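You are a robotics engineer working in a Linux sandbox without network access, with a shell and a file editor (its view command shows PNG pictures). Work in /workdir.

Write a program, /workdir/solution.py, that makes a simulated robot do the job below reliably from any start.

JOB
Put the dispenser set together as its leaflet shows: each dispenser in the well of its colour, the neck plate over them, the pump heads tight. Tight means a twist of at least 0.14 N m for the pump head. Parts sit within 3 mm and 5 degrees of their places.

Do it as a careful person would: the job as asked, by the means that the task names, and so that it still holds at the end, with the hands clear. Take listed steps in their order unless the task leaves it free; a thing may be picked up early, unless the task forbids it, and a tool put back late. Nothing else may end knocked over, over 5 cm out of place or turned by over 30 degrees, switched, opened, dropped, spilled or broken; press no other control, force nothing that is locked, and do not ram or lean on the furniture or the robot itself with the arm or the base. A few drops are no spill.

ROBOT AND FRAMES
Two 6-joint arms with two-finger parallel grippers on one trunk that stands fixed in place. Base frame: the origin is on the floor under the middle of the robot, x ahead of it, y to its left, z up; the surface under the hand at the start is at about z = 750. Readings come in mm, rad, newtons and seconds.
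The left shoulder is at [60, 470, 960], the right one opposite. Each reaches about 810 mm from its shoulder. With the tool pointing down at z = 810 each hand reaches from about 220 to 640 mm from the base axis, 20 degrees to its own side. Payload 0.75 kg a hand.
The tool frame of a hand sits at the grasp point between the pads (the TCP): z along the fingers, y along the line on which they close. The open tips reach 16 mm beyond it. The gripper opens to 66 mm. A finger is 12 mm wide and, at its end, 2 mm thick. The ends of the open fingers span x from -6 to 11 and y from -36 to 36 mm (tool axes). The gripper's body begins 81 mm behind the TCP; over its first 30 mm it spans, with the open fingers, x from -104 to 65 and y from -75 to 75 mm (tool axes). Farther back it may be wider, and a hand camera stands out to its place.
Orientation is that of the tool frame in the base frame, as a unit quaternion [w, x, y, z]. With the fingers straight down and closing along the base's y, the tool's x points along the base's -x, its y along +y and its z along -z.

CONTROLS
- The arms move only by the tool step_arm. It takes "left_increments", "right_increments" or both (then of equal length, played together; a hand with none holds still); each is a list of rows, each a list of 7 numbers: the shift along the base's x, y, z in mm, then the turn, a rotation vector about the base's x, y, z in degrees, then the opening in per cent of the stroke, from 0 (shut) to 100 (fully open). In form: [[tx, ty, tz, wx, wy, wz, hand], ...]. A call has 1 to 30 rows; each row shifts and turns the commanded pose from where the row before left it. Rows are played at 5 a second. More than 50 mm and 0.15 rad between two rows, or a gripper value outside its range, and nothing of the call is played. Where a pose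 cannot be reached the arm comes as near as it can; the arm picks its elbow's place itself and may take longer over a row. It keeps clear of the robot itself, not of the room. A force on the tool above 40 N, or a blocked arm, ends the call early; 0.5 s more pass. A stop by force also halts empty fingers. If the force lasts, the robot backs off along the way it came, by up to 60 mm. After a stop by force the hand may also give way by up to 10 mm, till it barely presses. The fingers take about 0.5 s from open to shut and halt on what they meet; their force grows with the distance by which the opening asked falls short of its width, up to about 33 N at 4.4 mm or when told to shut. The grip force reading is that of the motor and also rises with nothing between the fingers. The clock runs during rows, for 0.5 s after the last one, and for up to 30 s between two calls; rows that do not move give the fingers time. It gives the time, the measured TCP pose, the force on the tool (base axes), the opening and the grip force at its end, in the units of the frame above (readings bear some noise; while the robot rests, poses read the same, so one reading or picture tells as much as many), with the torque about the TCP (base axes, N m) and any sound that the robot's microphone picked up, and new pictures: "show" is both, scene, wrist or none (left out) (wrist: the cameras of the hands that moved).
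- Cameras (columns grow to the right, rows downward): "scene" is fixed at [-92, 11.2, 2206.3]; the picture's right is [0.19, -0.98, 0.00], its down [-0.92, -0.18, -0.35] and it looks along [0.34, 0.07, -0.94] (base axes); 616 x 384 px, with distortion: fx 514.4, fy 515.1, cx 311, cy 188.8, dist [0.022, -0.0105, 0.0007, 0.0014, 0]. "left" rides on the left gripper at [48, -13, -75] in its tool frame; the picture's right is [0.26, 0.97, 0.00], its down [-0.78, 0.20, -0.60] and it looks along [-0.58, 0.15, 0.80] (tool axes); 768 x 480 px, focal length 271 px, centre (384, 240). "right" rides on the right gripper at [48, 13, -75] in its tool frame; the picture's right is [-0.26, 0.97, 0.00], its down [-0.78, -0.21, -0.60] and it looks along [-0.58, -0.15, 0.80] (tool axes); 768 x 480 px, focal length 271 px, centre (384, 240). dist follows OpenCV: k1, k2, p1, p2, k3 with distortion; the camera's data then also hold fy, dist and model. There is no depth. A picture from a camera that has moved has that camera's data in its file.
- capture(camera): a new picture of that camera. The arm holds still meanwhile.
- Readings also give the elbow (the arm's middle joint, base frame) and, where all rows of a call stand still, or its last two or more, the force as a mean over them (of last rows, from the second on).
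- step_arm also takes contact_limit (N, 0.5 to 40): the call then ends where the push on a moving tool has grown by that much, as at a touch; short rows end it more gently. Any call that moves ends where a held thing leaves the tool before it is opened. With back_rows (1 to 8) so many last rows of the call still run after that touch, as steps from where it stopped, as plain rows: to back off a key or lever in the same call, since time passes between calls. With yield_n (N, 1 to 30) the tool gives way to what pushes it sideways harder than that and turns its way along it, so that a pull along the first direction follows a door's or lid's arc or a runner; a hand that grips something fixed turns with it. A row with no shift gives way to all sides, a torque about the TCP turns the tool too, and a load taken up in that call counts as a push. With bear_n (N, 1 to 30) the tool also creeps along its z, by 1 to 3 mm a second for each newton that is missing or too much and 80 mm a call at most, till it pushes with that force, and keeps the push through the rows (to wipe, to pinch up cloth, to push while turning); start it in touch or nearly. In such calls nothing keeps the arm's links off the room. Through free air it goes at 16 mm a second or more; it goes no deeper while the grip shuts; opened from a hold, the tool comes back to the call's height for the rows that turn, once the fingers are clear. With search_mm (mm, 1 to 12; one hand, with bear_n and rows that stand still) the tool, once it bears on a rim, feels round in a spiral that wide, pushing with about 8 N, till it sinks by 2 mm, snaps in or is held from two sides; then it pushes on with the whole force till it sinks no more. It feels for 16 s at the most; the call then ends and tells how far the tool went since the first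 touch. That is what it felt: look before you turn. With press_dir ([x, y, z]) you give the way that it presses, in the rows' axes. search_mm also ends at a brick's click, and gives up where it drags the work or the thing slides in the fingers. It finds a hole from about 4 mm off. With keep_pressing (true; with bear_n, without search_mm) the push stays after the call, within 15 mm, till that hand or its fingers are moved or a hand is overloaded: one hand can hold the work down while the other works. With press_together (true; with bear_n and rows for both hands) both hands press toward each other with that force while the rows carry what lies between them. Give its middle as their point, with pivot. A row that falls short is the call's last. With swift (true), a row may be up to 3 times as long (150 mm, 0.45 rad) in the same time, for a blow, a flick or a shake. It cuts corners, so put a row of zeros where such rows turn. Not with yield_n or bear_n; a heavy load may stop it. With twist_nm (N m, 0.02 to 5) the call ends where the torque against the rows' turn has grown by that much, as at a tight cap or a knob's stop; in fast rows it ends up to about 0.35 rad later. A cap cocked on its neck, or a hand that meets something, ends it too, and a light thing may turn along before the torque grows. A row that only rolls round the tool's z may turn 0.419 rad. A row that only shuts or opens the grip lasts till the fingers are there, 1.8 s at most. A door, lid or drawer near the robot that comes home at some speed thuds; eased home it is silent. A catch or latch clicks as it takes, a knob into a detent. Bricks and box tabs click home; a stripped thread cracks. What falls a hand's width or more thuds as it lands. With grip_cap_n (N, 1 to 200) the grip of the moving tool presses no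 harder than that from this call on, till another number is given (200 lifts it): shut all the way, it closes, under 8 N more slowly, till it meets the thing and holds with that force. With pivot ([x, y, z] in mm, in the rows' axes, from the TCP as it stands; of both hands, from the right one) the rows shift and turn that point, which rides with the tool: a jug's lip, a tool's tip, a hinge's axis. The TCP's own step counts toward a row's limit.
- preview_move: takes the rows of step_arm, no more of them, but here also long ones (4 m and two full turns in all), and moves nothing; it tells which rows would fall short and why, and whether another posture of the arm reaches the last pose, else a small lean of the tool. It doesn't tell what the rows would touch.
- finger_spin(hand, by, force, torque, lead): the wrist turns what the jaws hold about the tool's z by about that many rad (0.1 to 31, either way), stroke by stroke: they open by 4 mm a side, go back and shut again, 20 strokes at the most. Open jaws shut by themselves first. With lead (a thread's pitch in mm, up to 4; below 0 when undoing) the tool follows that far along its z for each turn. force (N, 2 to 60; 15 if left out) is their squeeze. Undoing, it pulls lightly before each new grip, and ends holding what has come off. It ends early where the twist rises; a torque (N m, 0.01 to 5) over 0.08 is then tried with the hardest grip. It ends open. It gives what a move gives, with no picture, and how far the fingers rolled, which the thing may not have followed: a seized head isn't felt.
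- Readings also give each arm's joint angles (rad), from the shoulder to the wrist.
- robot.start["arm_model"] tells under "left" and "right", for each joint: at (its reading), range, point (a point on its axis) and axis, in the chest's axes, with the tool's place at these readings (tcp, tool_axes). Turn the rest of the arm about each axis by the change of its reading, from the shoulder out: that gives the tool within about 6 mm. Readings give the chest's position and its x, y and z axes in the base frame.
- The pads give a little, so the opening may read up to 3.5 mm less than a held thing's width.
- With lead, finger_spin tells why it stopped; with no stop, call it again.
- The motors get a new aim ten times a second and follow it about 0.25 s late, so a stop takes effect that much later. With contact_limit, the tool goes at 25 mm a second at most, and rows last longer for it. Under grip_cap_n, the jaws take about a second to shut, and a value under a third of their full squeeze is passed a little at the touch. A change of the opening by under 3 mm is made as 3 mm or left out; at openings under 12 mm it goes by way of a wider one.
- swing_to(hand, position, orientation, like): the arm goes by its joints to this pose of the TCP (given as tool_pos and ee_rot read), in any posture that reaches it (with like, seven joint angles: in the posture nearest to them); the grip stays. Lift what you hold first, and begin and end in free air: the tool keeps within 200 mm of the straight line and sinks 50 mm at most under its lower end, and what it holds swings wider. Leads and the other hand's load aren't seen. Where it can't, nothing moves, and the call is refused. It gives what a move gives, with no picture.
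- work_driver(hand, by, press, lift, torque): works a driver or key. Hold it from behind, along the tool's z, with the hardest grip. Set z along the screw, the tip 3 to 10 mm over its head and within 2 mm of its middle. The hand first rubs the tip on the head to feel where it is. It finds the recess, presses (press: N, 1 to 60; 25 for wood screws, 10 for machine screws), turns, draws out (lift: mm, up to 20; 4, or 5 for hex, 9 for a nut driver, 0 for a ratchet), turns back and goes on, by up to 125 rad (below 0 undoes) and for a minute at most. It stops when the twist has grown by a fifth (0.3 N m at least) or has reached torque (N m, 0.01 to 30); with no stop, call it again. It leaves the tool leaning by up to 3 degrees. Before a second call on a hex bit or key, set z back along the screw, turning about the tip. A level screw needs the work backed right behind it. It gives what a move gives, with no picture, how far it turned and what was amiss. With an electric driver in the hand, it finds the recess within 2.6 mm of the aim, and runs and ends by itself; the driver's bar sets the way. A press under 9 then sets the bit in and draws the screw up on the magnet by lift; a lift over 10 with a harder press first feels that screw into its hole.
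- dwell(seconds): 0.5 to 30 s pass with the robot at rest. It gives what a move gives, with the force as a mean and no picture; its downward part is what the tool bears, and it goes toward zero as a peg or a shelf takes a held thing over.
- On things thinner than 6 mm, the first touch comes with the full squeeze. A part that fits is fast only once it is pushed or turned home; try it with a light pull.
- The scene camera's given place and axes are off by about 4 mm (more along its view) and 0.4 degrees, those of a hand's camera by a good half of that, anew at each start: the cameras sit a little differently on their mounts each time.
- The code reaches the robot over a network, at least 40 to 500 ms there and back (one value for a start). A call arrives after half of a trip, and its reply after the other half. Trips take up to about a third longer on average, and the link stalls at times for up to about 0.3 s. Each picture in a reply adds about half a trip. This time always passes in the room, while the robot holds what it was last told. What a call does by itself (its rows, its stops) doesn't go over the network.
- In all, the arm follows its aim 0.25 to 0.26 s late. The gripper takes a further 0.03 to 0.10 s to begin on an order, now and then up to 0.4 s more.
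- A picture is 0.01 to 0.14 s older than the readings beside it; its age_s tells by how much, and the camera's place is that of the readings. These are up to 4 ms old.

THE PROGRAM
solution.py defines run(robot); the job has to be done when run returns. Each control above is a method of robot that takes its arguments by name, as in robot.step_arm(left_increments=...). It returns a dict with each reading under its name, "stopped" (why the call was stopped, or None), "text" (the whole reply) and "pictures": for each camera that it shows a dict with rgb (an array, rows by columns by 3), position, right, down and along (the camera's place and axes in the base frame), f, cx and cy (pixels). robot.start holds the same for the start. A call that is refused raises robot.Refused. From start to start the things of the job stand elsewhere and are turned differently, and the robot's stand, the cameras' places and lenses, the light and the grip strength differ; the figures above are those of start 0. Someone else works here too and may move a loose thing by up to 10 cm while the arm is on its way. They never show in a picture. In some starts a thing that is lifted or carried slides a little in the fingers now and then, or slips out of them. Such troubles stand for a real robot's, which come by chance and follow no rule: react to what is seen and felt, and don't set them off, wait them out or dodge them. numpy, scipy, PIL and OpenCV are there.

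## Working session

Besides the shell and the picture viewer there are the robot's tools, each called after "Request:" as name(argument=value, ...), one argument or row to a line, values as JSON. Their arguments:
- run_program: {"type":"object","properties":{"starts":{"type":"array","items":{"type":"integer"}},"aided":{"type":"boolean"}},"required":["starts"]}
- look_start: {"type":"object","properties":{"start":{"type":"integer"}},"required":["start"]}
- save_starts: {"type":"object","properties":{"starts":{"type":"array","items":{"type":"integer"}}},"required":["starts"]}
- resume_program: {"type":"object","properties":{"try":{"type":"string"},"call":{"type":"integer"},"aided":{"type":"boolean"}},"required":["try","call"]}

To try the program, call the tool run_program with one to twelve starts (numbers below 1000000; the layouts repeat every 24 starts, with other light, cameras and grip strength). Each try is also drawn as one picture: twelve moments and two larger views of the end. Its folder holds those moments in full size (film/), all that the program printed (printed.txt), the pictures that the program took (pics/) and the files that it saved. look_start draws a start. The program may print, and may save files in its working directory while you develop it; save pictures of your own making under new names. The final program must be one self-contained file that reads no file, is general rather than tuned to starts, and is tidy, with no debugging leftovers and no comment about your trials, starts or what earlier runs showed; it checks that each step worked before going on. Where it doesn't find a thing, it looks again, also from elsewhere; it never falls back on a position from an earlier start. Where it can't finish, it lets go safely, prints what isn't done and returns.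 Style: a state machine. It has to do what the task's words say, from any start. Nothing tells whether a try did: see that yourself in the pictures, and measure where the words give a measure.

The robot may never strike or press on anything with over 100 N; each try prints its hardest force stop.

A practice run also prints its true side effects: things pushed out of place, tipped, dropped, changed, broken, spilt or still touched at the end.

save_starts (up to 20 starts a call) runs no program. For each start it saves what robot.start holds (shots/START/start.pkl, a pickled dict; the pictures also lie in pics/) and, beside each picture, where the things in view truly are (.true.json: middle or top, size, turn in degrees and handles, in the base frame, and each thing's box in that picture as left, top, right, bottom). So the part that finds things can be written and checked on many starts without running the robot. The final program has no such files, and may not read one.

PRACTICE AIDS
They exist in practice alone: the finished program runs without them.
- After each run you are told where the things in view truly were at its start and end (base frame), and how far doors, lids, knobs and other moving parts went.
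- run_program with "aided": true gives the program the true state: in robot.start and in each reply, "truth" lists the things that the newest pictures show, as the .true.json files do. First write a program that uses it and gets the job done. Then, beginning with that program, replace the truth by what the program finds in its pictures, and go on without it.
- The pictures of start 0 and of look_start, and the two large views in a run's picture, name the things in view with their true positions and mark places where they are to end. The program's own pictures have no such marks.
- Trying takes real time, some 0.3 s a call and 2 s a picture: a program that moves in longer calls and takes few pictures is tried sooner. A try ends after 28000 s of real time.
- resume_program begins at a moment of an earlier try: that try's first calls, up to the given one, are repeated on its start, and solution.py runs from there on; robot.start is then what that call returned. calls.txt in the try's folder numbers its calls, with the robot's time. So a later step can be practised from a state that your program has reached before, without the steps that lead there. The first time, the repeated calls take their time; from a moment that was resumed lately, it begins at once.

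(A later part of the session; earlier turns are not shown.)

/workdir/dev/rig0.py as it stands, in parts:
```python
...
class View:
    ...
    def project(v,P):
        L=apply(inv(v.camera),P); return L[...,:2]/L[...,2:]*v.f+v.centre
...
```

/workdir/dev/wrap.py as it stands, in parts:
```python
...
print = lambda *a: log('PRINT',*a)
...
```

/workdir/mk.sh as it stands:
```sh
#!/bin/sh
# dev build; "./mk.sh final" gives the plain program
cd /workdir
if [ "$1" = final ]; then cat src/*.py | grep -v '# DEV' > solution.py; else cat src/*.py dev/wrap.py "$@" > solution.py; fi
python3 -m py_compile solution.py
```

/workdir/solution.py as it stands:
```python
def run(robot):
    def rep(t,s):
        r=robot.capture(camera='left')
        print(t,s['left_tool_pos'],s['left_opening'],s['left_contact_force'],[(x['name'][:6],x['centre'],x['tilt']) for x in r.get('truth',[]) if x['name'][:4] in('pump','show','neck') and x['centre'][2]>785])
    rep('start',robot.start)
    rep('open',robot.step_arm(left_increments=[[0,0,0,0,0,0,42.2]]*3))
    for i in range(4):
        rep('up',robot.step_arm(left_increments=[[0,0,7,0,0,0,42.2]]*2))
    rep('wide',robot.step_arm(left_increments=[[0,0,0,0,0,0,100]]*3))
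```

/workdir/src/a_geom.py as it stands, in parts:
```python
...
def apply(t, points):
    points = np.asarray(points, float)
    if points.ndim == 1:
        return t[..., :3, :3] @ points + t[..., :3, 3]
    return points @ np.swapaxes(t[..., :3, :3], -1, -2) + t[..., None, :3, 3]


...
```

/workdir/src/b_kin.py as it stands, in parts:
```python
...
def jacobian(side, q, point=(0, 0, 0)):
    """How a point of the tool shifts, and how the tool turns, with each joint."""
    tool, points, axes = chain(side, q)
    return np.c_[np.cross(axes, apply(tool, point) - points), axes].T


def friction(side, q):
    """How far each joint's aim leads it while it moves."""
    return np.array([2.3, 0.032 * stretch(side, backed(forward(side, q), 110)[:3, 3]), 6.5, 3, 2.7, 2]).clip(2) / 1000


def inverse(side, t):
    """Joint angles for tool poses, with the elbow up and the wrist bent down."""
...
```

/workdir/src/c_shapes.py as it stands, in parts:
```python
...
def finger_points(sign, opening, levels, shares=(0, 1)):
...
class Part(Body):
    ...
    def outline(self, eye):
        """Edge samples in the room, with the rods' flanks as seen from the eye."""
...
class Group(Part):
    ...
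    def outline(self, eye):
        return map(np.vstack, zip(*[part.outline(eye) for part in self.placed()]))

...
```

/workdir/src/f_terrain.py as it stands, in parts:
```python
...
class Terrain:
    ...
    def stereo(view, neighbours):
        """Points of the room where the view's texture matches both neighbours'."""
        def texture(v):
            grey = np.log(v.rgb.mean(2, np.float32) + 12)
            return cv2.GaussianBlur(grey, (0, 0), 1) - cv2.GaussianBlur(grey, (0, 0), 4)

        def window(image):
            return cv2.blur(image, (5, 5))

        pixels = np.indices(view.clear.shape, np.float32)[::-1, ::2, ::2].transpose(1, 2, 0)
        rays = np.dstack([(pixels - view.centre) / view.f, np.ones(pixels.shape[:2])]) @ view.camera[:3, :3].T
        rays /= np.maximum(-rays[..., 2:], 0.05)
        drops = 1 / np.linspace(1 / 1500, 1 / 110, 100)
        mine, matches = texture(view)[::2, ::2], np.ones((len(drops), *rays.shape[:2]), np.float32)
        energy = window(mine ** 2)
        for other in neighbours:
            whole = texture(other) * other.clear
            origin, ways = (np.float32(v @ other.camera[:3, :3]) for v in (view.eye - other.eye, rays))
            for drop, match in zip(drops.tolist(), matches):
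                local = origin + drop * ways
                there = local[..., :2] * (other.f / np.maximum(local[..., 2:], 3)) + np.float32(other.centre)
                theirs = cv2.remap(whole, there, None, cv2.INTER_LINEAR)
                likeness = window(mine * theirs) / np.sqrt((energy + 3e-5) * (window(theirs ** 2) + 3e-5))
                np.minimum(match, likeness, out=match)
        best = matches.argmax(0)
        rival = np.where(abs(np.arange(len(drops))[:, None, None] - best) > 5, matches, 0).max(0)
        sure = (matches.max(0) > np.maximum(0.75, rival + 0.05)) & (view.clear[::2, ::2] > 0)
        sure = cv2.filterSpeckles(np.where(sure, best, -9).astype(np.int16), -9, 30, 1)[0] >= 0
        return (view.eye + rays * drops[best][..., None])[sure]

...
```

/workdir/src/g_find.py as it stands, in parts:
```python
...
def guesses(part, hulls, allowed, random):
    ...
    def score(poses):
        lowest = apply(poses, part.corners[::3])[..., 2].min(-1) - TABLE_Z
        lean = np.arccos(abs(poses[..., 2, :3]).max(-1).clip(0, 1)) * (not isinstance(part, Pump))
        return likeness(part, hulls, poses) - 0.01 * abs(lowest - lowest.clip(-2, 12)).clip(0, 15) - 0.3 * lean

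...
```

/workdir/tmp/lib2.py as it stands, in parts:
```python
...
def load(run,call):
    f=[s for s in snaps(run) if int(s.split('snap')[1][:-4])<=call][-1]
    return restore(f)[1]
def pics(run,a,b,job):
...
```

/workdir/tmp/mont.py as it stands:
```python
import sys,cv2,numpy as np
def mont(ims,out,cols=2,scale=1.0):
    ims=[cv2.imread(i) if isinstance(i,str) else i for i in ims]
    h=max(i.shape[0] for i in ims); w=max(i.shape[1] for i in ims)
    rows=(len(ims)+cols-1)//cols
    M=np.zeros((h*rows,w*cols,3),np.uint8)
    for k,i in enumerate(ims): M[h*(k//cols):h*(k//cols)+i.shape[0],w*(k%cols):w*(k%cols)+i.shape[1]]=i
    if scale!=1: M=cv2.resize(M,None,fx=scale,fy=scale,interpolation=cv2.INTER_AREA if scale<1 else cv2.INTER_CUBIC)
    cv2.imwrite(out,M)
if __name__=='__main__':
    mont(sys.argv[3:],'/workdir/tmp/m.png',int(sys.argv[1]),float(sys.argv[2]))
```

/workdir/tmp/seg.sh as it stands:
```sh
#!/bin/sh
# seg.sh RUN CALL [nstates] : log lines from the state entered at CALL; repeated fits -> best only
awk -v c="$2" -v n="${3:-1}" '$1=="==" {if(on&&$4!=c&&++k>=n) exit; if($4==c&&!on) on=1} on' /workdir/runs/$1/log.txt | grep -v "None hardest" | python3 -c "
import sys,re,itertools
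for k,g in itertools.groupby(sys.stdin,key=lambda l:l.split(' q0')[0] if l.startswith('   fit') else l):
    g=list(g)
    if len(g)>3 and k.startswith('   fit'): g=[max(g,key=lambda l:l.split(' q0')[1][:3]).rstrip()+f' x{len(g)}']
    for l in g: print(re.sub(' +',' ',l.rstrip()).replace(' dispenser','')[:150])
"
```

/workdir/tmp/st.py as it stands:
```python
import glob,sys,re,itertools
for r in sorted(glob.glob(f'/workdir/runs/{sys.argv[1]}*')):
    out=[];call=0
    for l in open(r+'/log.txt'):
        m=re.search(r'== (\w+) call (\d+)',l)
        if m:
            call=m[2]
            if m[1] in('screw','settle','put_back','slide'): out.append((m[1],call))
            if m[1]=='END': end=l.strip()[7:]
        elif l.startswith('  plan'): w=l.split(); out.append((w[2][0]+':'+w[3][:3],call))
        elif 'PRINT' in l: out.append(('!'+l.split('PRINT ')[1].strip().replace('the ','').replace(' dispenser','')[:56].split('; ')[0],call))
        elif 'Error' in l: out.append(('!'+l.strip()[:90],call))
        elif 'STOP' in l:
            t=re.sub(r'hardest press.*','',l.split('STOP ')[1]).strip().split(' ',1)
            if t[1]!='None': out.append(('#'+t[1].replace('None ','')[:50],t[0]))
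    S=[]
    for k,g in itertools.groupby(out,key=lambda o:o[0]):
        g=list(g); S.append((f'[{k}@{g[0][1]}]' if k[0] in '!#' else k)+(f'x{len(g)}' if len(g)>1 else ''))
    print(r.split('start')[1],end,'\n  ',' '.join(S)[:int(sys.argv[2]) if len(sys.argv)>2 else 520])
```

```bash
cd /workdir && cat > tmp/t1.py <<'E'
exec(open('/workdir/tmp/lib2.py').read())
np.set_printoptions(precision=1,suppress=True,linewidth=200)
W=[]
for run,a,b in (('030_start95',648,661),('030_start99',781,793),('030_start103',926,940)):
    S=pickle.load(open(f'/workdir/runs/{run}/servo.pkl','rb'))
    for s in S:
        if a<=s[0]<=b: print(s[0],s[1][0],s[3][:3,3].round(1),'F',s[4],'o',s[6],s[8],'tool y',s[3][:2,1].round(1))
    job=load(run,a); V=pics(run,a,b,job); W+=V
    for v in V:
        im=(255*(v.rgb[...,::-1]/255.)**.6).astype('u1').copy()
        P,_=job.pump.outline(v.eye)
        for u in v.project(P): cv2.circle(im,tuple(np.round(u).astype(int).tolist()),0,(0,255,0),-1)
        for sg in (1,-1):
            for u in v.project(apply(v.tool,finger_points(sg,29.8,[16,0]))): cv2.circle(im,tuple(np.round(u).astype(int).tolist()),1,(0,0,255),-1)
        v.im=im[60:280,270:500]
mont([v.im for v in W],'/workdir/tmp/m.jpg',3,2.2)
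E
python3 tmp/t1.py; grep -B7 "did not get round" runs/030_start{95,99,103}/log.txt | grep "reg q"
```

```text
649 r [395.6 -33.4 952.5] F [-0.3  0.4 -3.4] o 29.6 follow tool y [-0.9  0.4]
651 r [394.8 -35.1 940.9] F [ 9.  10.1  0.6] o 29.6 glide tool y [-0.9  0.4]
652 r [395.1 -35.9 930.2] F [ 8.4 10.7  0.6] o 29.6 glide tool y [-0.9  0.4]
653 r [396.3 -36.  922.1] F [6.8 8.3 0.7] o 29.6 glide tool y [-0.9  0.4]
654 r [396.1 -36.3 907.7] F [6.7 8.2 0. ] o 29.6 glide tool y [-0.9  0.4]
655 r [396.  -36.2 907.7] F [4.5 5.6 0. ] o 29.6 glide tool y [-0.9  0.4]
656 r [394.9 -34.3 907.5] F [5.6 7.4 1.1] o 29.6 glide tool y [-0.9  0.4]
657 r [394.4 -35.9 904.2] F [7.3 9.8 0.4] o 29.6 glide tool y [-0.9  0.4]
658 r [394.5 -36.  905.1] F [-0.9 -1.6 -2.6] o 29.6 glide tool y [-0.9  0.4]
659 r [394.2 -36.4 902. ] F [ 7.5 10.1  1. ] o 29.6 glide tool y [-0.9  0.4]
660 r [394.9 -35.3 923.1] F [-0.8 -1.3 -2.5] o 29.6 glide tool y [-0.9  0.4]
661 r [395.  -35.2 938.1] F [-1.8 -1.8 -2.9] o 29.6 glide tool y [-0.9  0.4]
781 l [437.9  69.4 950.2] F [-1.6  2.1 -2.9] o 29.8 follow tool y [0.6 0.8]
782 l [439.1  65.8 950.7] F [-6.8  6.5 -1.3] o 29.8 glide tool y [0.6 0.8]
784 l [437.6  63.5 941.7] F [-0.2  0.1  2.4] o 29.8 glide tool y [0.6 0.8]
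785 l [436.2  65.1 923.9] F [ 2.6 -3.3  1. ] o 29.8 glide tool y [0.6 0.8]
786 l [437.9  64.  918.7] F [ 2.1 -3.   2. ] o 29.8 glide tool y [0.6 0.8]
787 l [437.9  64.  908.1] F [ 1.2 -1.6  1.5] o 29.8 glide tool y [0.6 0.8]
788 l [437.9  64.  907.9] F [ 0.9 -0.1  2.1] o 29.8 glide tool y [0.6 0.8]
789 l [437.9  65.4 904.1] F [ 1.7 -1.6  1. ] o 29.8 glide tool y [0.6 0.8]
790 l [438.2  65.  904.2] F [ 3.1 -3.4  0.8] o 29.8 glide tool y [0.6 0.8]
791 l [437.3  65.5 898.4] F [ 3.6 -6.5  1.5] o 30.0 glide tool y [0.6 0.8]
792 l [436.7  67.5 905.1] F [ 1.  -2.4 -3. ] o 29.8 glide tool y [0.6 0.8]
793 l [439.2  65.1 927.1] F [ 1.2 -1.4 -2.2] o 29.8 glide tool y [0.6 0.8]
927 l [493.2 122.2 951.1] F [-6.4  5.8 -1.3] o 29.9 follow tool y [0.4 0.9]
929 l [495.3 121.  946.9] F [ 1.1 -0.7  1.9] o 29.9 glide tool y [0.4 0.9]
930 l [493.4 122.7 936.4] F [-2.9  3.1  0. ] o 29.9 glide tool y [0.4 0.9]
931 l [494.4 120.7 930.3] F [ 1.2 -1.2  2.1] o 29.9 glide tool y [0.4 0.9]
932 l [493.8 120.3 917. ] F [ 0.8 -1.   1.3] o 29.9 glide tool y [0.4 0.9]
933 l [493.5 120.1 906.7] F [ 1.2 -1.1  1.6] o 29.9 glide tool y [0.4 0.9]
934 l [493.5 120.1 906.4] F [-0.7  0.4  0.9] o 29.9 glide tool y [0.4 0.9]
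935 l [492.8 120.8 904.3] F [ 3.3 -2.6  2. ] o 29.9 glide tool y [0.4 0.9]
936 l [492.9 121.  904.3] F [-2.4  2.3 -0.9] o 29.9 glide tool y [0.4 0.9]
937 l [493.9 121.5 904.3] F [ 2.2 -2.9 -0.5] o 29.9 glide tool y [0.4 0.9]
938 l [492.6 120.6 900.2] F [ 7.4 -5.3  0.5] o 29.9 glide tool y [0.4 0.9]
939 l [490.5 122.6 907.2] F [-1.6  2.  -2.2] o 29.9 glide tool y [0.4 0.9]
940 l [493.1 120.8 929.6] F [-3.3  3.5 -2.3] o 29.9 glide tool y [0.4 0.9]
```

View /workdir/tmp/m.jpg

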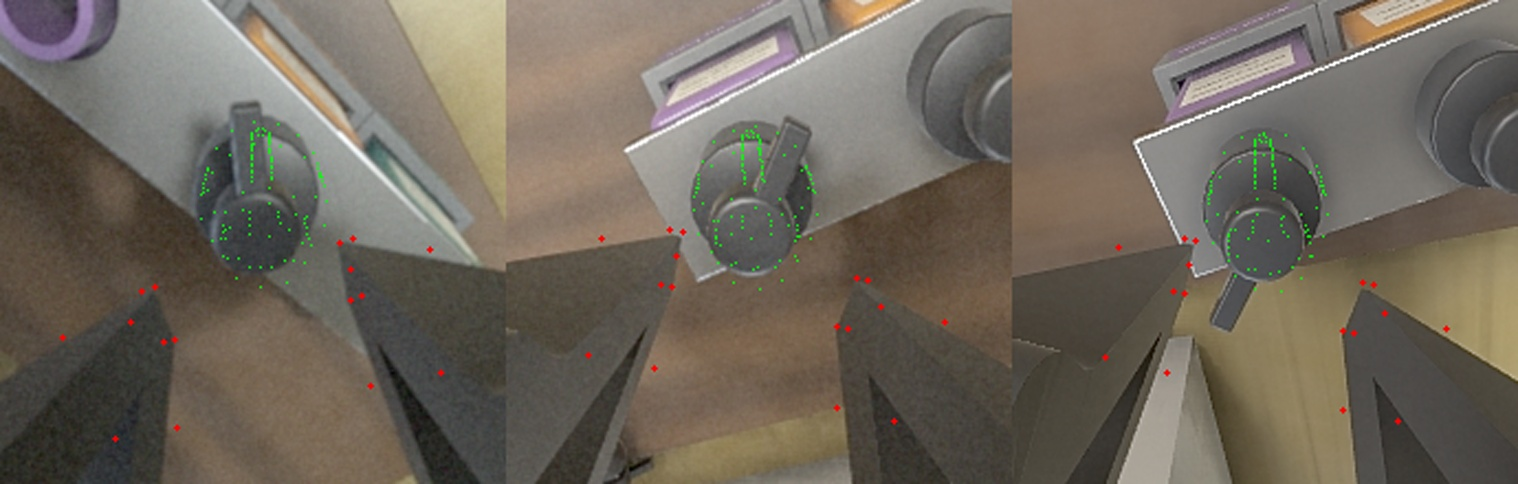

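```bash
cd /workdir && cat src/b_kin.py | sed -n 1,83p | grep -n -A12 "def friction\|^SAG"; cat > tmp/t1.py <<'E'
exec(open('/workdir/tmp/lib2.py').read())
np.set_printoptions(precision=1,suppress=True,linewidth=200)
for run,a,b in (('030_start95',654,659),('030_start99',787,791),('030_start103',933,938)):
    S=pickle.load(open(f'/workdir/runs/{run}/servo.pkl','rb'))
    for p,s in zip(S,S[1:]):
        if a<=s[0]<=b:
            q0,q1=inverse(s[1],p[3]),inverse(s[1],s[3])
            print(s[0],'z %.1f'%s[3][2,3],'ask',1000*s[2][0][:4],'moved',1000*(q1-q0)[:4],'lead',s[2][1][:4],'band',1000*friction(s[1],q0)[:4],'asked xyz',jacobian(s[1],q0)[:3]@s[2][0])
E
python3 tmp/t1.py
```

```text
10:SAG = np.array([0, 1.3, 1.6, 0, 0, 0])  # how far the joints hang below their aims, in units of their friction
11-FULL_OPENING = 66.0
12-DOWN = np.diag([-1.0, 1.0, -1.0])
13-
14-
15-def chain(side, q):
16-    """The tool's pose, and a point on each joint's axis and its direction."""
17-    q = np.moveaxis(np.asarray(q, float), -1, 0)
18-    base = spin(2, q[0])
19-    upper = base @ spin(1, q[1])
20-    fore = upper @ spin(1, q[2])
21-    rolled = fore @ spin(2, q[3])
22-    tool = rolled @ spin(1, q[4]) @ spin(2, q[5])
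--
42:def friction(side, q):
43-    """How far each joint's aim leads it while it moves."""
44-    return np.array([2.3, 0.032 * stretch(side, backed(forward(side, q), 110)[:3, 3]), 6.5, 3, 2.7, 2]).clip(2) / 1000
45-
46-
47-def inverse(side, t):
48-    """Joint angles for tool poses, with the elbow up and the wrist bent down."""
49-    wrist = t[..., :3, 3] - HAND * t[..., :3, 2] - SHOULDER[side]
50-    upper, offset = norm(UPPER_ARM), np.arctan2(UPPER_ARM[0], UPPER_ARM[2])
51-    cosine = (np.sum(wrist ** 2, -1) - upper ** 2 - FOREARM ** 2) / (2 * upper * FOREARM)
52-    bend = np.arccos(np.clip(cosine, -1, 1))
53-    q1 = heading(wrist)
54-    q2 = (np.arctan2(norm(wrist[..., :2], axis=-1), wrist[..., 2]) - offset
654 z 907.7 ask [ 0.2  0.  50.2  4.6] moved [-0.  -3.  53.5  0. ] lead [-0.5 -0.6  1.   1. ] band [ 2.3 17.7  6.5  3. ] asked xyz [ -0.9   0.5 -15. ]
655 z 907.7 ask [0.4 1.1 0.  3.6] moved [ 0.3  0.1 -0.2  0. ] lead [-0.4 -0.5  1.   1. ] band [ 2.3 17.7  6.5  3. ] asked xyz [-0.7  0.7 -0.6]
656 z 907.5 ask [0.2 1.1 0.  3.6] moved [-0.3 -0.9  2.2 11. ] lead [-0.2 -0.4  0.7 -1. ] band [ 2.3 17.7  6.5  3. ] asked xyz [-0.6  0.6 -0.6]
657 z 904.2 ask [ 0.4  0.   0.  -5.1] moved [ 0.4  2.5  6.5 -4. ] lead [-0.2 -0.6 -0.3 -1. ] band [ 2.3 17.7  6.5  3. ] asked xyz [ 0.2 -1.   0. ]
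658 z 905.1 ask [  0.2   0.  -11.2  -2. ] moved [-0.3 -1.5 -0.2 -0. ] lead [ 0.  -0.5 -1.  -1. ] band [ 2.3 17.7  6.5  3. ] asked xyz [1.2 1.  3.3]
659 z 902.0 ask [-0.5  0.8 14.3  3.3] moved [-0.  -2.3 14.7  0. ] lead [-0.2 -0.3  1.   0.1] band [ 2.3 17.7  6.5  3. ] asked xyz [-1.4 -1.2 -4.7]
787 z 908.1 ask [ 1.8  0.  41.4 -2.8] moved [ 0.   0.7 34.3 -0. ] lead [ 1.   0.3  1.  -0.8] band [ 2.3 17.6  6.5  3. ] asked xyz [  0.    0.6 -12.4]
788 z 907.9 ask [ 1.4  0.   4.7 -2. ] moved [ 0.   1.1 -1.3 -0. ] lead [ 1.   0.2  1.  -1. ] band [ 2.3 17.6  6.5  3. ] asked xyz [-0.   0.6 -1.4]
789 z 904.1 ask [ 1.4  0.   4.2 -2. ] moved [ 1.7 -1.  14.4  0. ] lead [ 0.9  0.3  1.  -1. ] band [ 2.3 17.6  6.5  3. ] asked xyz [ 0.   0.6 -1.3]
790 z 904.2 ask [ 0.1 -9.   0.  -2. ] moved [ 1.7 -0.5  0.6 -5. ] lead [ 0.2 -0.2  0.9 -0. ] band [ 2.3 17.6  6.5  3. ] asked xyz [ 0.2 -0.7  5. ]
791 z 898.4 ask [ 1.9  1.6 11.3 -1. ] moved [ 0.1 -0.1 19.7 -2. ] lead [ 0.9 -0.1  1.   0.3] band [ 2.3 17.6  6.5  3. ] asked xyz [ 0.3  1.  -4.3]
933 z 906.7 ask [ 1.3  0.  35.2 -0.4] moved [-0.6 -0.3 35.   0. ] lead [0.4 0.8 1.  0.3] band [ 2.3 17.8  6.5  3. ] asked xyz [  0.5   0.4 -10.5]
934 z 906.4 ask [ 1.6  0.   0.  -0.4] moved [-0.   0.1  0.8  0. ] lead [1.  0.8 0.9 0.2] band [ 2.3 17.8  6.5  3. ] asked xyz [0.4 0.7 0. ]
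935 z 904.3 ask [ 1.6  0.   0.  -0.4] moved [ 0.2 -1.3  9.5 -0. ] lead [ 1.   0.8 -0.6  0.1] band [ 2.3 17.8  6.5  3. ] asked xyz [0.4 0.7 0. ]
936 z 904.3 ask [  1.4 -11.7   0.   -0.4] moved [ 0.4 -0.2  0.5  0. ] lead [ 1.   0.2 -0.7 -0.1] band [ 2.3 17.8  6.5  3. ] asked xyz [ 1.3 -0.1  6.5]
937 z 904.3 ask [ 1.1 -8.7  0.  -0.4] moved [ 1.1 -0.7  1.3  2. ] lead [ 1.  -0.3 -0.9 -0.9] band [ 2.3 17.8  6.5  3. ] asked xyz [ 1.1 -0.2  4.9]
938 z 900.2 ask [-5.8  4.9 10.3  3.8] moved [-3.4  1.5 11.   2. ] lead [-0.  -0.1 -1.  -0.2] band [ 2.3 17.8  6.5  3. ] asked xyz [-2.7 -1.  -5.8]
```

```bash
cd /workdir && cat > tmp/ed.py <<'E'
def path(f): return '/workdir/'+(f if '/' in f else f'src/{f}.py')
def sub(f,a,b):
    f=path(f); s=open(f).read(); assert s.count(a)==1,(f,a,s.count(a)); open(f,'w').write(s.replace(a,b))
def cut(f,a,b,new):
    f=path(f); s=open(f).read(); i=s.index(a); j=s.index(b,i+1) if b else len(s); open(f,'w').write(s[:i]+new+s[j:])
E
python3 tmp/e1.py && python3 tmp/t1.py 2>&1 | cut -c1-150
```

```text
import (86, 86)
load (139, 139)
16 (144, 144)
build 51 (175, 175) 0.1
stereo 134 (282, 177) 0.5
930
shoves 66 (282, 154) 1.7
hull 43 (282, 172) 0.4
search 158 (308, 189) 2.8
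look_at 18 (308, 189) 0.4
  plan 3.0 left caddy merit -71 w58/66 from [490.4 -10.1 778.1] tilt 44 to [415.8 140.1 777.1] tilt 44 at [-76.5   0.   15.4]
plan 101 (308, 175) 7.5
```

```bash
cd /workdir && cat > tmp/e1.py <<'E'
import sys; sys.path.insert(0,'/workdir/tmp')
from ed import *
sub('g_find','lowest = apply(poses, part.corners[::3])[..., 2].min(-1) - TABLE_Z','lowest = (poses[..., 2, :3] @ part.corners[::3].T).min(-1) + poses[..., 2, 3] - TABLE_Z')
sub('f_terrain','''        rival = np.where(abs(np.arange(len(drops))[:, None, None] - best) > 5, matches, 0).max(0)
''','''        rival = functools.reduce(np.maximum, (match * (abs(index - best) > 5) for index, match in enumerate(matches)))
''')
E
python3 tmp/e1.py && python3 tmp/t1.py 2>&1 | cut -c1-150; python3 tmp/st.py 030 900
```

```text
import (86, 86)
load (139, 139)
16 (144, 144)
build 51 (175, 175) 0.1
stereo 90 (246, 177) 0.4
930
shoves 66 (246, 155) 1.7
hull 43 (246, 173) 0.4
search 102 (246, 185) 2.7
look_at 18 (246, 185) 0.5
  plan 3.0 left caddy merit -71 w58/66 from [490.4 -10.1 778.1] tilt 44 to [415.8 140.1 777.1] tilt 44 at [-76.5   0.   15.4]
plan 101 (246, 175) 7.5
101 call 1254 sim 2023.0 real 2628 cpu 108 
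   l:pur l:ora l:tea l:pum r:nec l:pum screw r:pum screw r:pum [!PICK: pump head is not where it was@830] [!LOOK_AGAIN: a pump head was not found@847] r:pum l:pum screw [!The set is put together.@1240]
103 call 1303 sim 2690.3 real 3139 cpu 142 
   l:ora [!PICK: orange is not where it was@112] [!LOOK_AGAIN: a orange was not found@117] l:ora l:tea l:pur l:cad slide l:pur l:nec l:pum screw r:pum [!RELEASE: pump head is not where it was@768] screw [!SCREW: hand did not get round pump head@828] screw r:pum l:pum screw [!The set is put together.@1286]
104 call 1191 sim 2091.4 real 2973 cpu 121 
   [!SURVEY: a pump head was not found@0] r:pur l:tea l:orax2 r:nec l:cad slide r:pum screw r:pum settle screw r:pum l:pum screw [!The set is put together.@1177]
105 call 1146 sim 2179.0 real 2796 cpu 124 
   l:ora l:tea l:pur l:pum r:nec l:cad slide l:pum screw l:pumx2 screw r:pum l:pum screw [!The set is put together.@1131]
106 call 1089 sim 1904.9 real 2521 cpu 103 
   l:teax2 l:pur l:ora l:pum l:nec l:pum screw r:pum screw l:pumx2 screw [!The set is put together.@1076]
87 call 1424 sim 2304.9 real 3129 cpu 148 
   [!SURVEY: a purple was not found@0] l:tea l:ora l:pur l:pumx3 l:nec l:pumx3 put_back l:pum l:cad slide l:pum screw l:pumx2 screw l:pum screw [!The set is put together.@1410]
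88 call 1058 sim 2585.2 real 2919 cpu 232 
   l:pur l:ora l:tea l:pum l:nec l:pum l:cad slide r:pum screw [!SCREW: pump head has been moved@589] [!LOOK_AGAIN: a neck plate was not found@635] [!LOOK_AGAIN: a orange was not found@701]x8 [!Not done: a orange is not in its place@1058]
92 call 1128 sim 2869.9 real 3215 cpu 214 
   l:pur l:ora l:tea [#stopped in row 3 (left hand): the held thing left @243] [!LIFT: left arm was stopped: stopped in row 3 (left hand)@239] [#stopped in row 1 (left hand): the held thing left @244] [!RECOVER: left arm was stopped: stopped in row 1 (left ha@243] [!CHOOSE: no part can be moved safely@290] l:tea slide l:teax2 r:nec l:cad slide [!SLIDE: caddy is not where it was@533] l:pum screw [!SCREW: pump head has been moved@665] [!LOOK_AGAIN: a neck plate was not found@772]x7 [!Not done: a teal is not in its place@1127]
94 NOEND 
   l:ora l:pur l:tea l:pum l:nec l:pum screw r:pumx2 screw l:cad slide [!SLIDE: caddy is not where it was@839]
95 call 1293 sim 2223.6 real 2879 cpu 111 
   l:purx2 l:ora l:tea r:nec l:nec l:cad slide r:pum l:pum screw [!SCREW: hand did not get round pump head@614] screw r:pum screw r:pumx2 screw [!The set is put together.@1282]
97 call 1280 sim 2031.9 real 2820 cpu 98 
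   l:pur l:ora r:ora l:teax3 r:nec r:cad slide l:pum screw r:pumx2 screw r:pum l:pum screw [!The set is put together.@1263]
99 call 1301 sim 2767.8 real 3406 cpu 111 
   l:pur l:ora l:tea l:nec l:cad slide r:pum screw r:pumx2 screw [!SCREW: hand did not get round pump head@738] screw r:pumx2 [!RELEASE: pump head is not where it was@1022] l:pum screw [!The set is put together.@1289]
```

```bash
cd /workdir && sh tmp/seg.sh 030_start101 830 5 | grep -v "glide\|reg q" | cut -c1-150; echo; sh tmp/seg.sh 030_start103 112 5 | grep -v "glide\|reg q" | cut -c1-150; echo;  sh tmp/seg.sh 030_start87 0 3 | grep -v "glide\|reg q" | cut -c1-150; sh tmp/seg.sh 030_start104 0 3 | grep -v "glide\|reg q" | cut -c1-150
```

```text
== choose call 830 sim 1252.7 real 1765 cpu 70
 plan 3.0 right pump head merit 48 w5/19 from [ 443.9 -265.7 768.1] tilt 16 to [297.7 160.1 770.2] tilt 25 at [ 0.1 7.8 -38.2]
== pick call 830 sim 1252.7 real 1767 cpu 72
 fit refit pump head n2 q0.59 d[-1.6 0.1 1.1][ 0.2 -2.2 0.7] err[ 4.6 -0.8 2.9] tilt 98.0/99 z767.0 x8
 fit confirm pump head n1 q0.65 d[-4.4 1.4 -0.7][-0. 0.6 0.4] err[-0. 0.5 2.3] tilt 98.2/99 z767.0
 fit refit pump head n3 q0.46 d[-4.3 -0. 1.4][-0.1 0.8 -0.6] err[ 0.1 -0.9 4.4] tilt 98.5/99 z767.0 x8
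PRINT PICK: the pump head is not where it was
== recover call 842 sim 1279.8 real 1792 cpu 73
== look_again call 847 sim 1286.8 real 1798 cpu 74
 fit refit pump head n5 q0.50 d[-0.4 -0.2 -0.1][-0.1 0.7 -0.4] err[ 1.2 -0.6 3. ] tilt 99.3/99 z767.0 x24
 fit refit pump head n3 q0.76 d[ 0.2 -0.1 -6. ][ 0.3 -0.2 -0. ] err[-0.4 0.4 -0.2] tilt 0.5/0 z857.0 x14
PRINT LOOK_AGAIN: a pump head was not found
== recover call 907 sim 1457.6 real 1953 cpu 87
== look_again call 907 sim 1457.6 real 1953 cpu 87
 fit refit pump head n7 q0.71 d[ 0.3 -0.1 -6.2][ 0.5 -0.6 -0. ] err[-0.3 0.3 -0.4] tilt 0.9/0 z857.0 x7
 fit refit pump head n5 q0.66 d[ 0.3 0.1 -6.3][ 0.6 0.4 -0. ] err[ 0.4 1.2 -0.3] tilt 0.4/0 z857.0 x7
 stock doubt 0.35 off [ 1.6 -0.4 0.3] (np.float64(0.7158474368014625), (0, 1, 2))
 work board [353.5 -0. 756.9] err[-0.2 0.5 -1.4] tilt 0.3/0 z785.0
 caddy [388.3 -33.6 779.1] err[-0.3 0.8 -0.2] tilt 0.3/0 z779.0
 teal [401.4 23.1 821.9] err[-0.2 0.5 -0.4] tilt 0.3/0 z822.0
 orange [388.1 -33.4 822.1] err[-0.5 1. -0.2] tilt 0.3/0 z822.0
 purple [374.8 -89.8 822.3] err[-0.8 0.6 -0. ] tilt 0.3/0 z822.0
 neck plate [388.1 -32.9 857.7] err[-0.5 0.5 -0.6] tilt 0.5/0 z858.0
 pump head [ 438.6 -265. 769. ] err[ 0.9 -0.4 3.3] tilt 99.8/99 z767.0
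 pump head [388.2 -33.3 856.9] err[-0.3 0.4 -0.4] tilt 0.8/0 z857.0
 pump head [374.9 -89.5 857. ] err[ 0.4 1.2 -0.3] tilt 0.4/0 z857.0

== choose call 112 sim 285.6 real 399 cpu 38
 plan 3.0 left orange merit 31 w44/63 from [387.7 372.3 767.9] tilt 46 to [521.9 120.2 816.9] tilt 44 at [ 0.4 -0. 23.3]
== pick call 112 sim 285.6 real 401 cpu 39
 fit refit orange n2 q0.12 d[-0.5 0.9 3.8][-2.2 -1.1 2.6] err[-65.6 -7.1 4.8] tilt 92.7/90 z772.0
PRINT PICK: the orange is not where it was
== recover call 117 sim 329.4 real 434 cpu 40
== look_again call 117 sim 329.4 real 434 cpu 40
 fit refit orange n4 q0.14 d[ 6.4 -6.6 0.7][ 2.1 9.4 -2.9] err[-58.7 -14.6 1.7] tilt 83.2/90 z772.0
 fit refit orange n4 q0.12 d[-2. -7.4 5.6][ 0.7 -0.6 4.9] err[-67. -15.4 6.6] tilt 90.1/90 z772.0
 fit refit pump head n7 q0.81 d[-5.8 5.3 -0.2][ 0.4 -0.5 0.3] err[ 0.9 -1.2 2.7] tilt 99.6/99 z767.0 x4
 fit refit pump head n6 q0.79 d[-7.8 0. -0.5][0.7 0. 0.3] err[ 0.6 -0.8 1.7] tilt 91.3/90 z770.0 x8
PRINT LOOK_AGAIN: a orange was not found
== recover call 160 sim 474.6 real 579 cpu 55
== look_again call 160 sim 474.6 real 579 cpu 55
 fit refit pump head n7 q0.72 d[-5.8 5.4 0.1][-0.6 0.6 -0.3] err[ 0.7 -1.3 2.7] tilt 98.9/99 z767.0 x4
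 fit refit pump head n3 q0.80 d[ 3.7 7. -0.1][-0.1 -0. 0.1] err[ 2.1 -1.4 2.2] tilt 86.3/86 z761.0 x4
 fit refit pump head n8 q0.75 d[ 8.1 -0.6 -0.2][0.1 0.1 0.2] err[ 0.7 -1. 1.4] tilt 91.3/90 z770.0 x4
 stock doubt 0.27 off [-0.3 5.3 -5.1] (np.float64(0.8403664034284212), (0, 1, 2))
 work board [451.6 54.5 753.4] err[ 0.2 -0.7 0.5] tilt 0.7/0 z785.0
 caddy [521.6 120.3 774.2] err[-0.1 0. 0.3] tilt 0.7/0 z779.0
 teal [332.3 145.8 811.2] err[-0.4 -1.4 2.3] tilt 0.7/0 z814.0
 orange [450.4 381.3 766.4] err[-2.3 1. -0.5] tilt 88.7/90 z772.0
 purple [427.4 180.5 810.1] err[-0.3 -0.8 1.1] tilt 0.7/0 z814.0
 neck plate [418.5 52.5 758.2] err[-0.2 -0.8 1.3] tilt 0.4/0 z762.0
 pump head [ 327.2 -148.1 765.5] err[ 0.7 -1.3 2.6] tilt 99.2/99 z767.0
 pump head [ 460.6 -218. 760.8] err[ 2.1 -1.4 2.2] tilt 86.3/86 z761.0
 pump head [476.9 -48.8 769.2] err[ 0.7 -1. 1.4] tilt 91.2/90 z770.0

== survey call 0 sim 0 real 0 cpu 0
 fit refit work board n8 q0.58 d[-0.1 2.4 3. ][ 0.4 0. -0.2] err[ 1.9 -1.9 -0.8] tilt 0.1/0 z785.0
PRINT SURVEY: a purple was not found
== recover call 121 sim 298.1 real 413 cpu 42
== look_again call 121 sim 298.1 real 413 cpu 42
 stock doubt 0.49 off [ 0.8 -3.6 0.3] (np.float64(0.06834692463399392), (0, 1, 2))
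 work board [336.3 80.3 757. ] err[ 0.5 2. -1.3] tilt 0.2/0 z785.0
 caddy [424.8 33.4 779.3] err[0. 0. 0.] tilt 0.3/0 z779.0
 teal [243.5 176.7 814.5] err[0.8 2.3 0.2] tilt 0.2/0 z814.0
 orange [295.8 268.6 814. ] err[ 2. 1.2 -0.4] tilt 0.3/0 z814.0
 purple [480.3 299.4 812.1] err[ 2.5 0. -0.2] tilt 14.8/16 z812.0
 neck plate [272.5 22.3 761.9] err[-0.3 2.9 -0.4] tilt 0.8/0 z762.0
 pump head [300.2 -84.2 772.8] err[-0.9 2.8 0. ] tilt 89.0/88 z770.0
 pump head [292.4 19.1 781.4] err[-3.3 1.7 -0.3] tilt 92.1/91 z777.0
 pump head [288.3 93.4 777.9] err[0. 2.2 0.4] tilt 103.2/103 z779.0
== survey call 0 sim 0 real 0 cpu 0
PRINT SURVEY: a pump head was not found
== recover call 114 sim 318.9 real 447 cpu 51
== look_again call 114 sim 318.9 real 447 cpu 51
 fit refit caddy n8 q0.64 d[ -3.3 -13.3 0.1][-0.1 -0.4 5.3] err[3.7 1.8 2.1] tilt 0.4/0 z779.0 x20
 fit refit pump head n8 q0.71 d[-8. 0.4 -1.7][-1. 0. -0.] err[3.4 1.6 0.3] tilt 89.7/90 z770.0 x8
 stock doubt 0.23 off [3.7 1.8 2.1] (np.float64(0.9008945653509332), (0, 1, 2))
 work board [389.5 -41.5 758.3] err[ 0.8 -0.4 -1.7] tilt 0.3/0 z785.0
 caddy [433.7 -42.2 781.1] err[0. 0. 0.] tilt 0.3/0 z779.0
 teal [439.7 90.1 815.9] err[-1. -0.7 -0.1] tilt 0.4/0 z814.0
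 orange [570.4 60.9 774.2] err[-0.3 0.1 0.1] tilt 90.2/90 z772.0
 purple [361.6 152.3 815.6] err[-1.1 -0.4 -0.5] tilt 0.3/0 z814.0
 neck plate [309.7 3. 762.5] err[-0. 0.3 -1.5] tilt 0.6/0 z762.0
 pump head [ 335.1 -269.5 813.3] err[ 2.3 -0.8 -2.7] tilt 1.0/1 z814.0
 pump head [ 386.4 -203.8 776.6] err[ 1.7 -0.4 -1.3] tilt 101.0/99 z774.0
 pump head [368.7 -64.2 772.8] err[-0.3 -0.1 -1.8] tilt 89.6/90 z770.0
```

```bash
cd /workdir && ./mk.sh && rm -rf bak/src8 && cp -r src bak/src8 && rm -rf runs/029*/pics runs/028*/pics runs/031* && df -h /workdir | tail -1
```

```text
/dev/vda        252G  7.1G   75G   9% /
```

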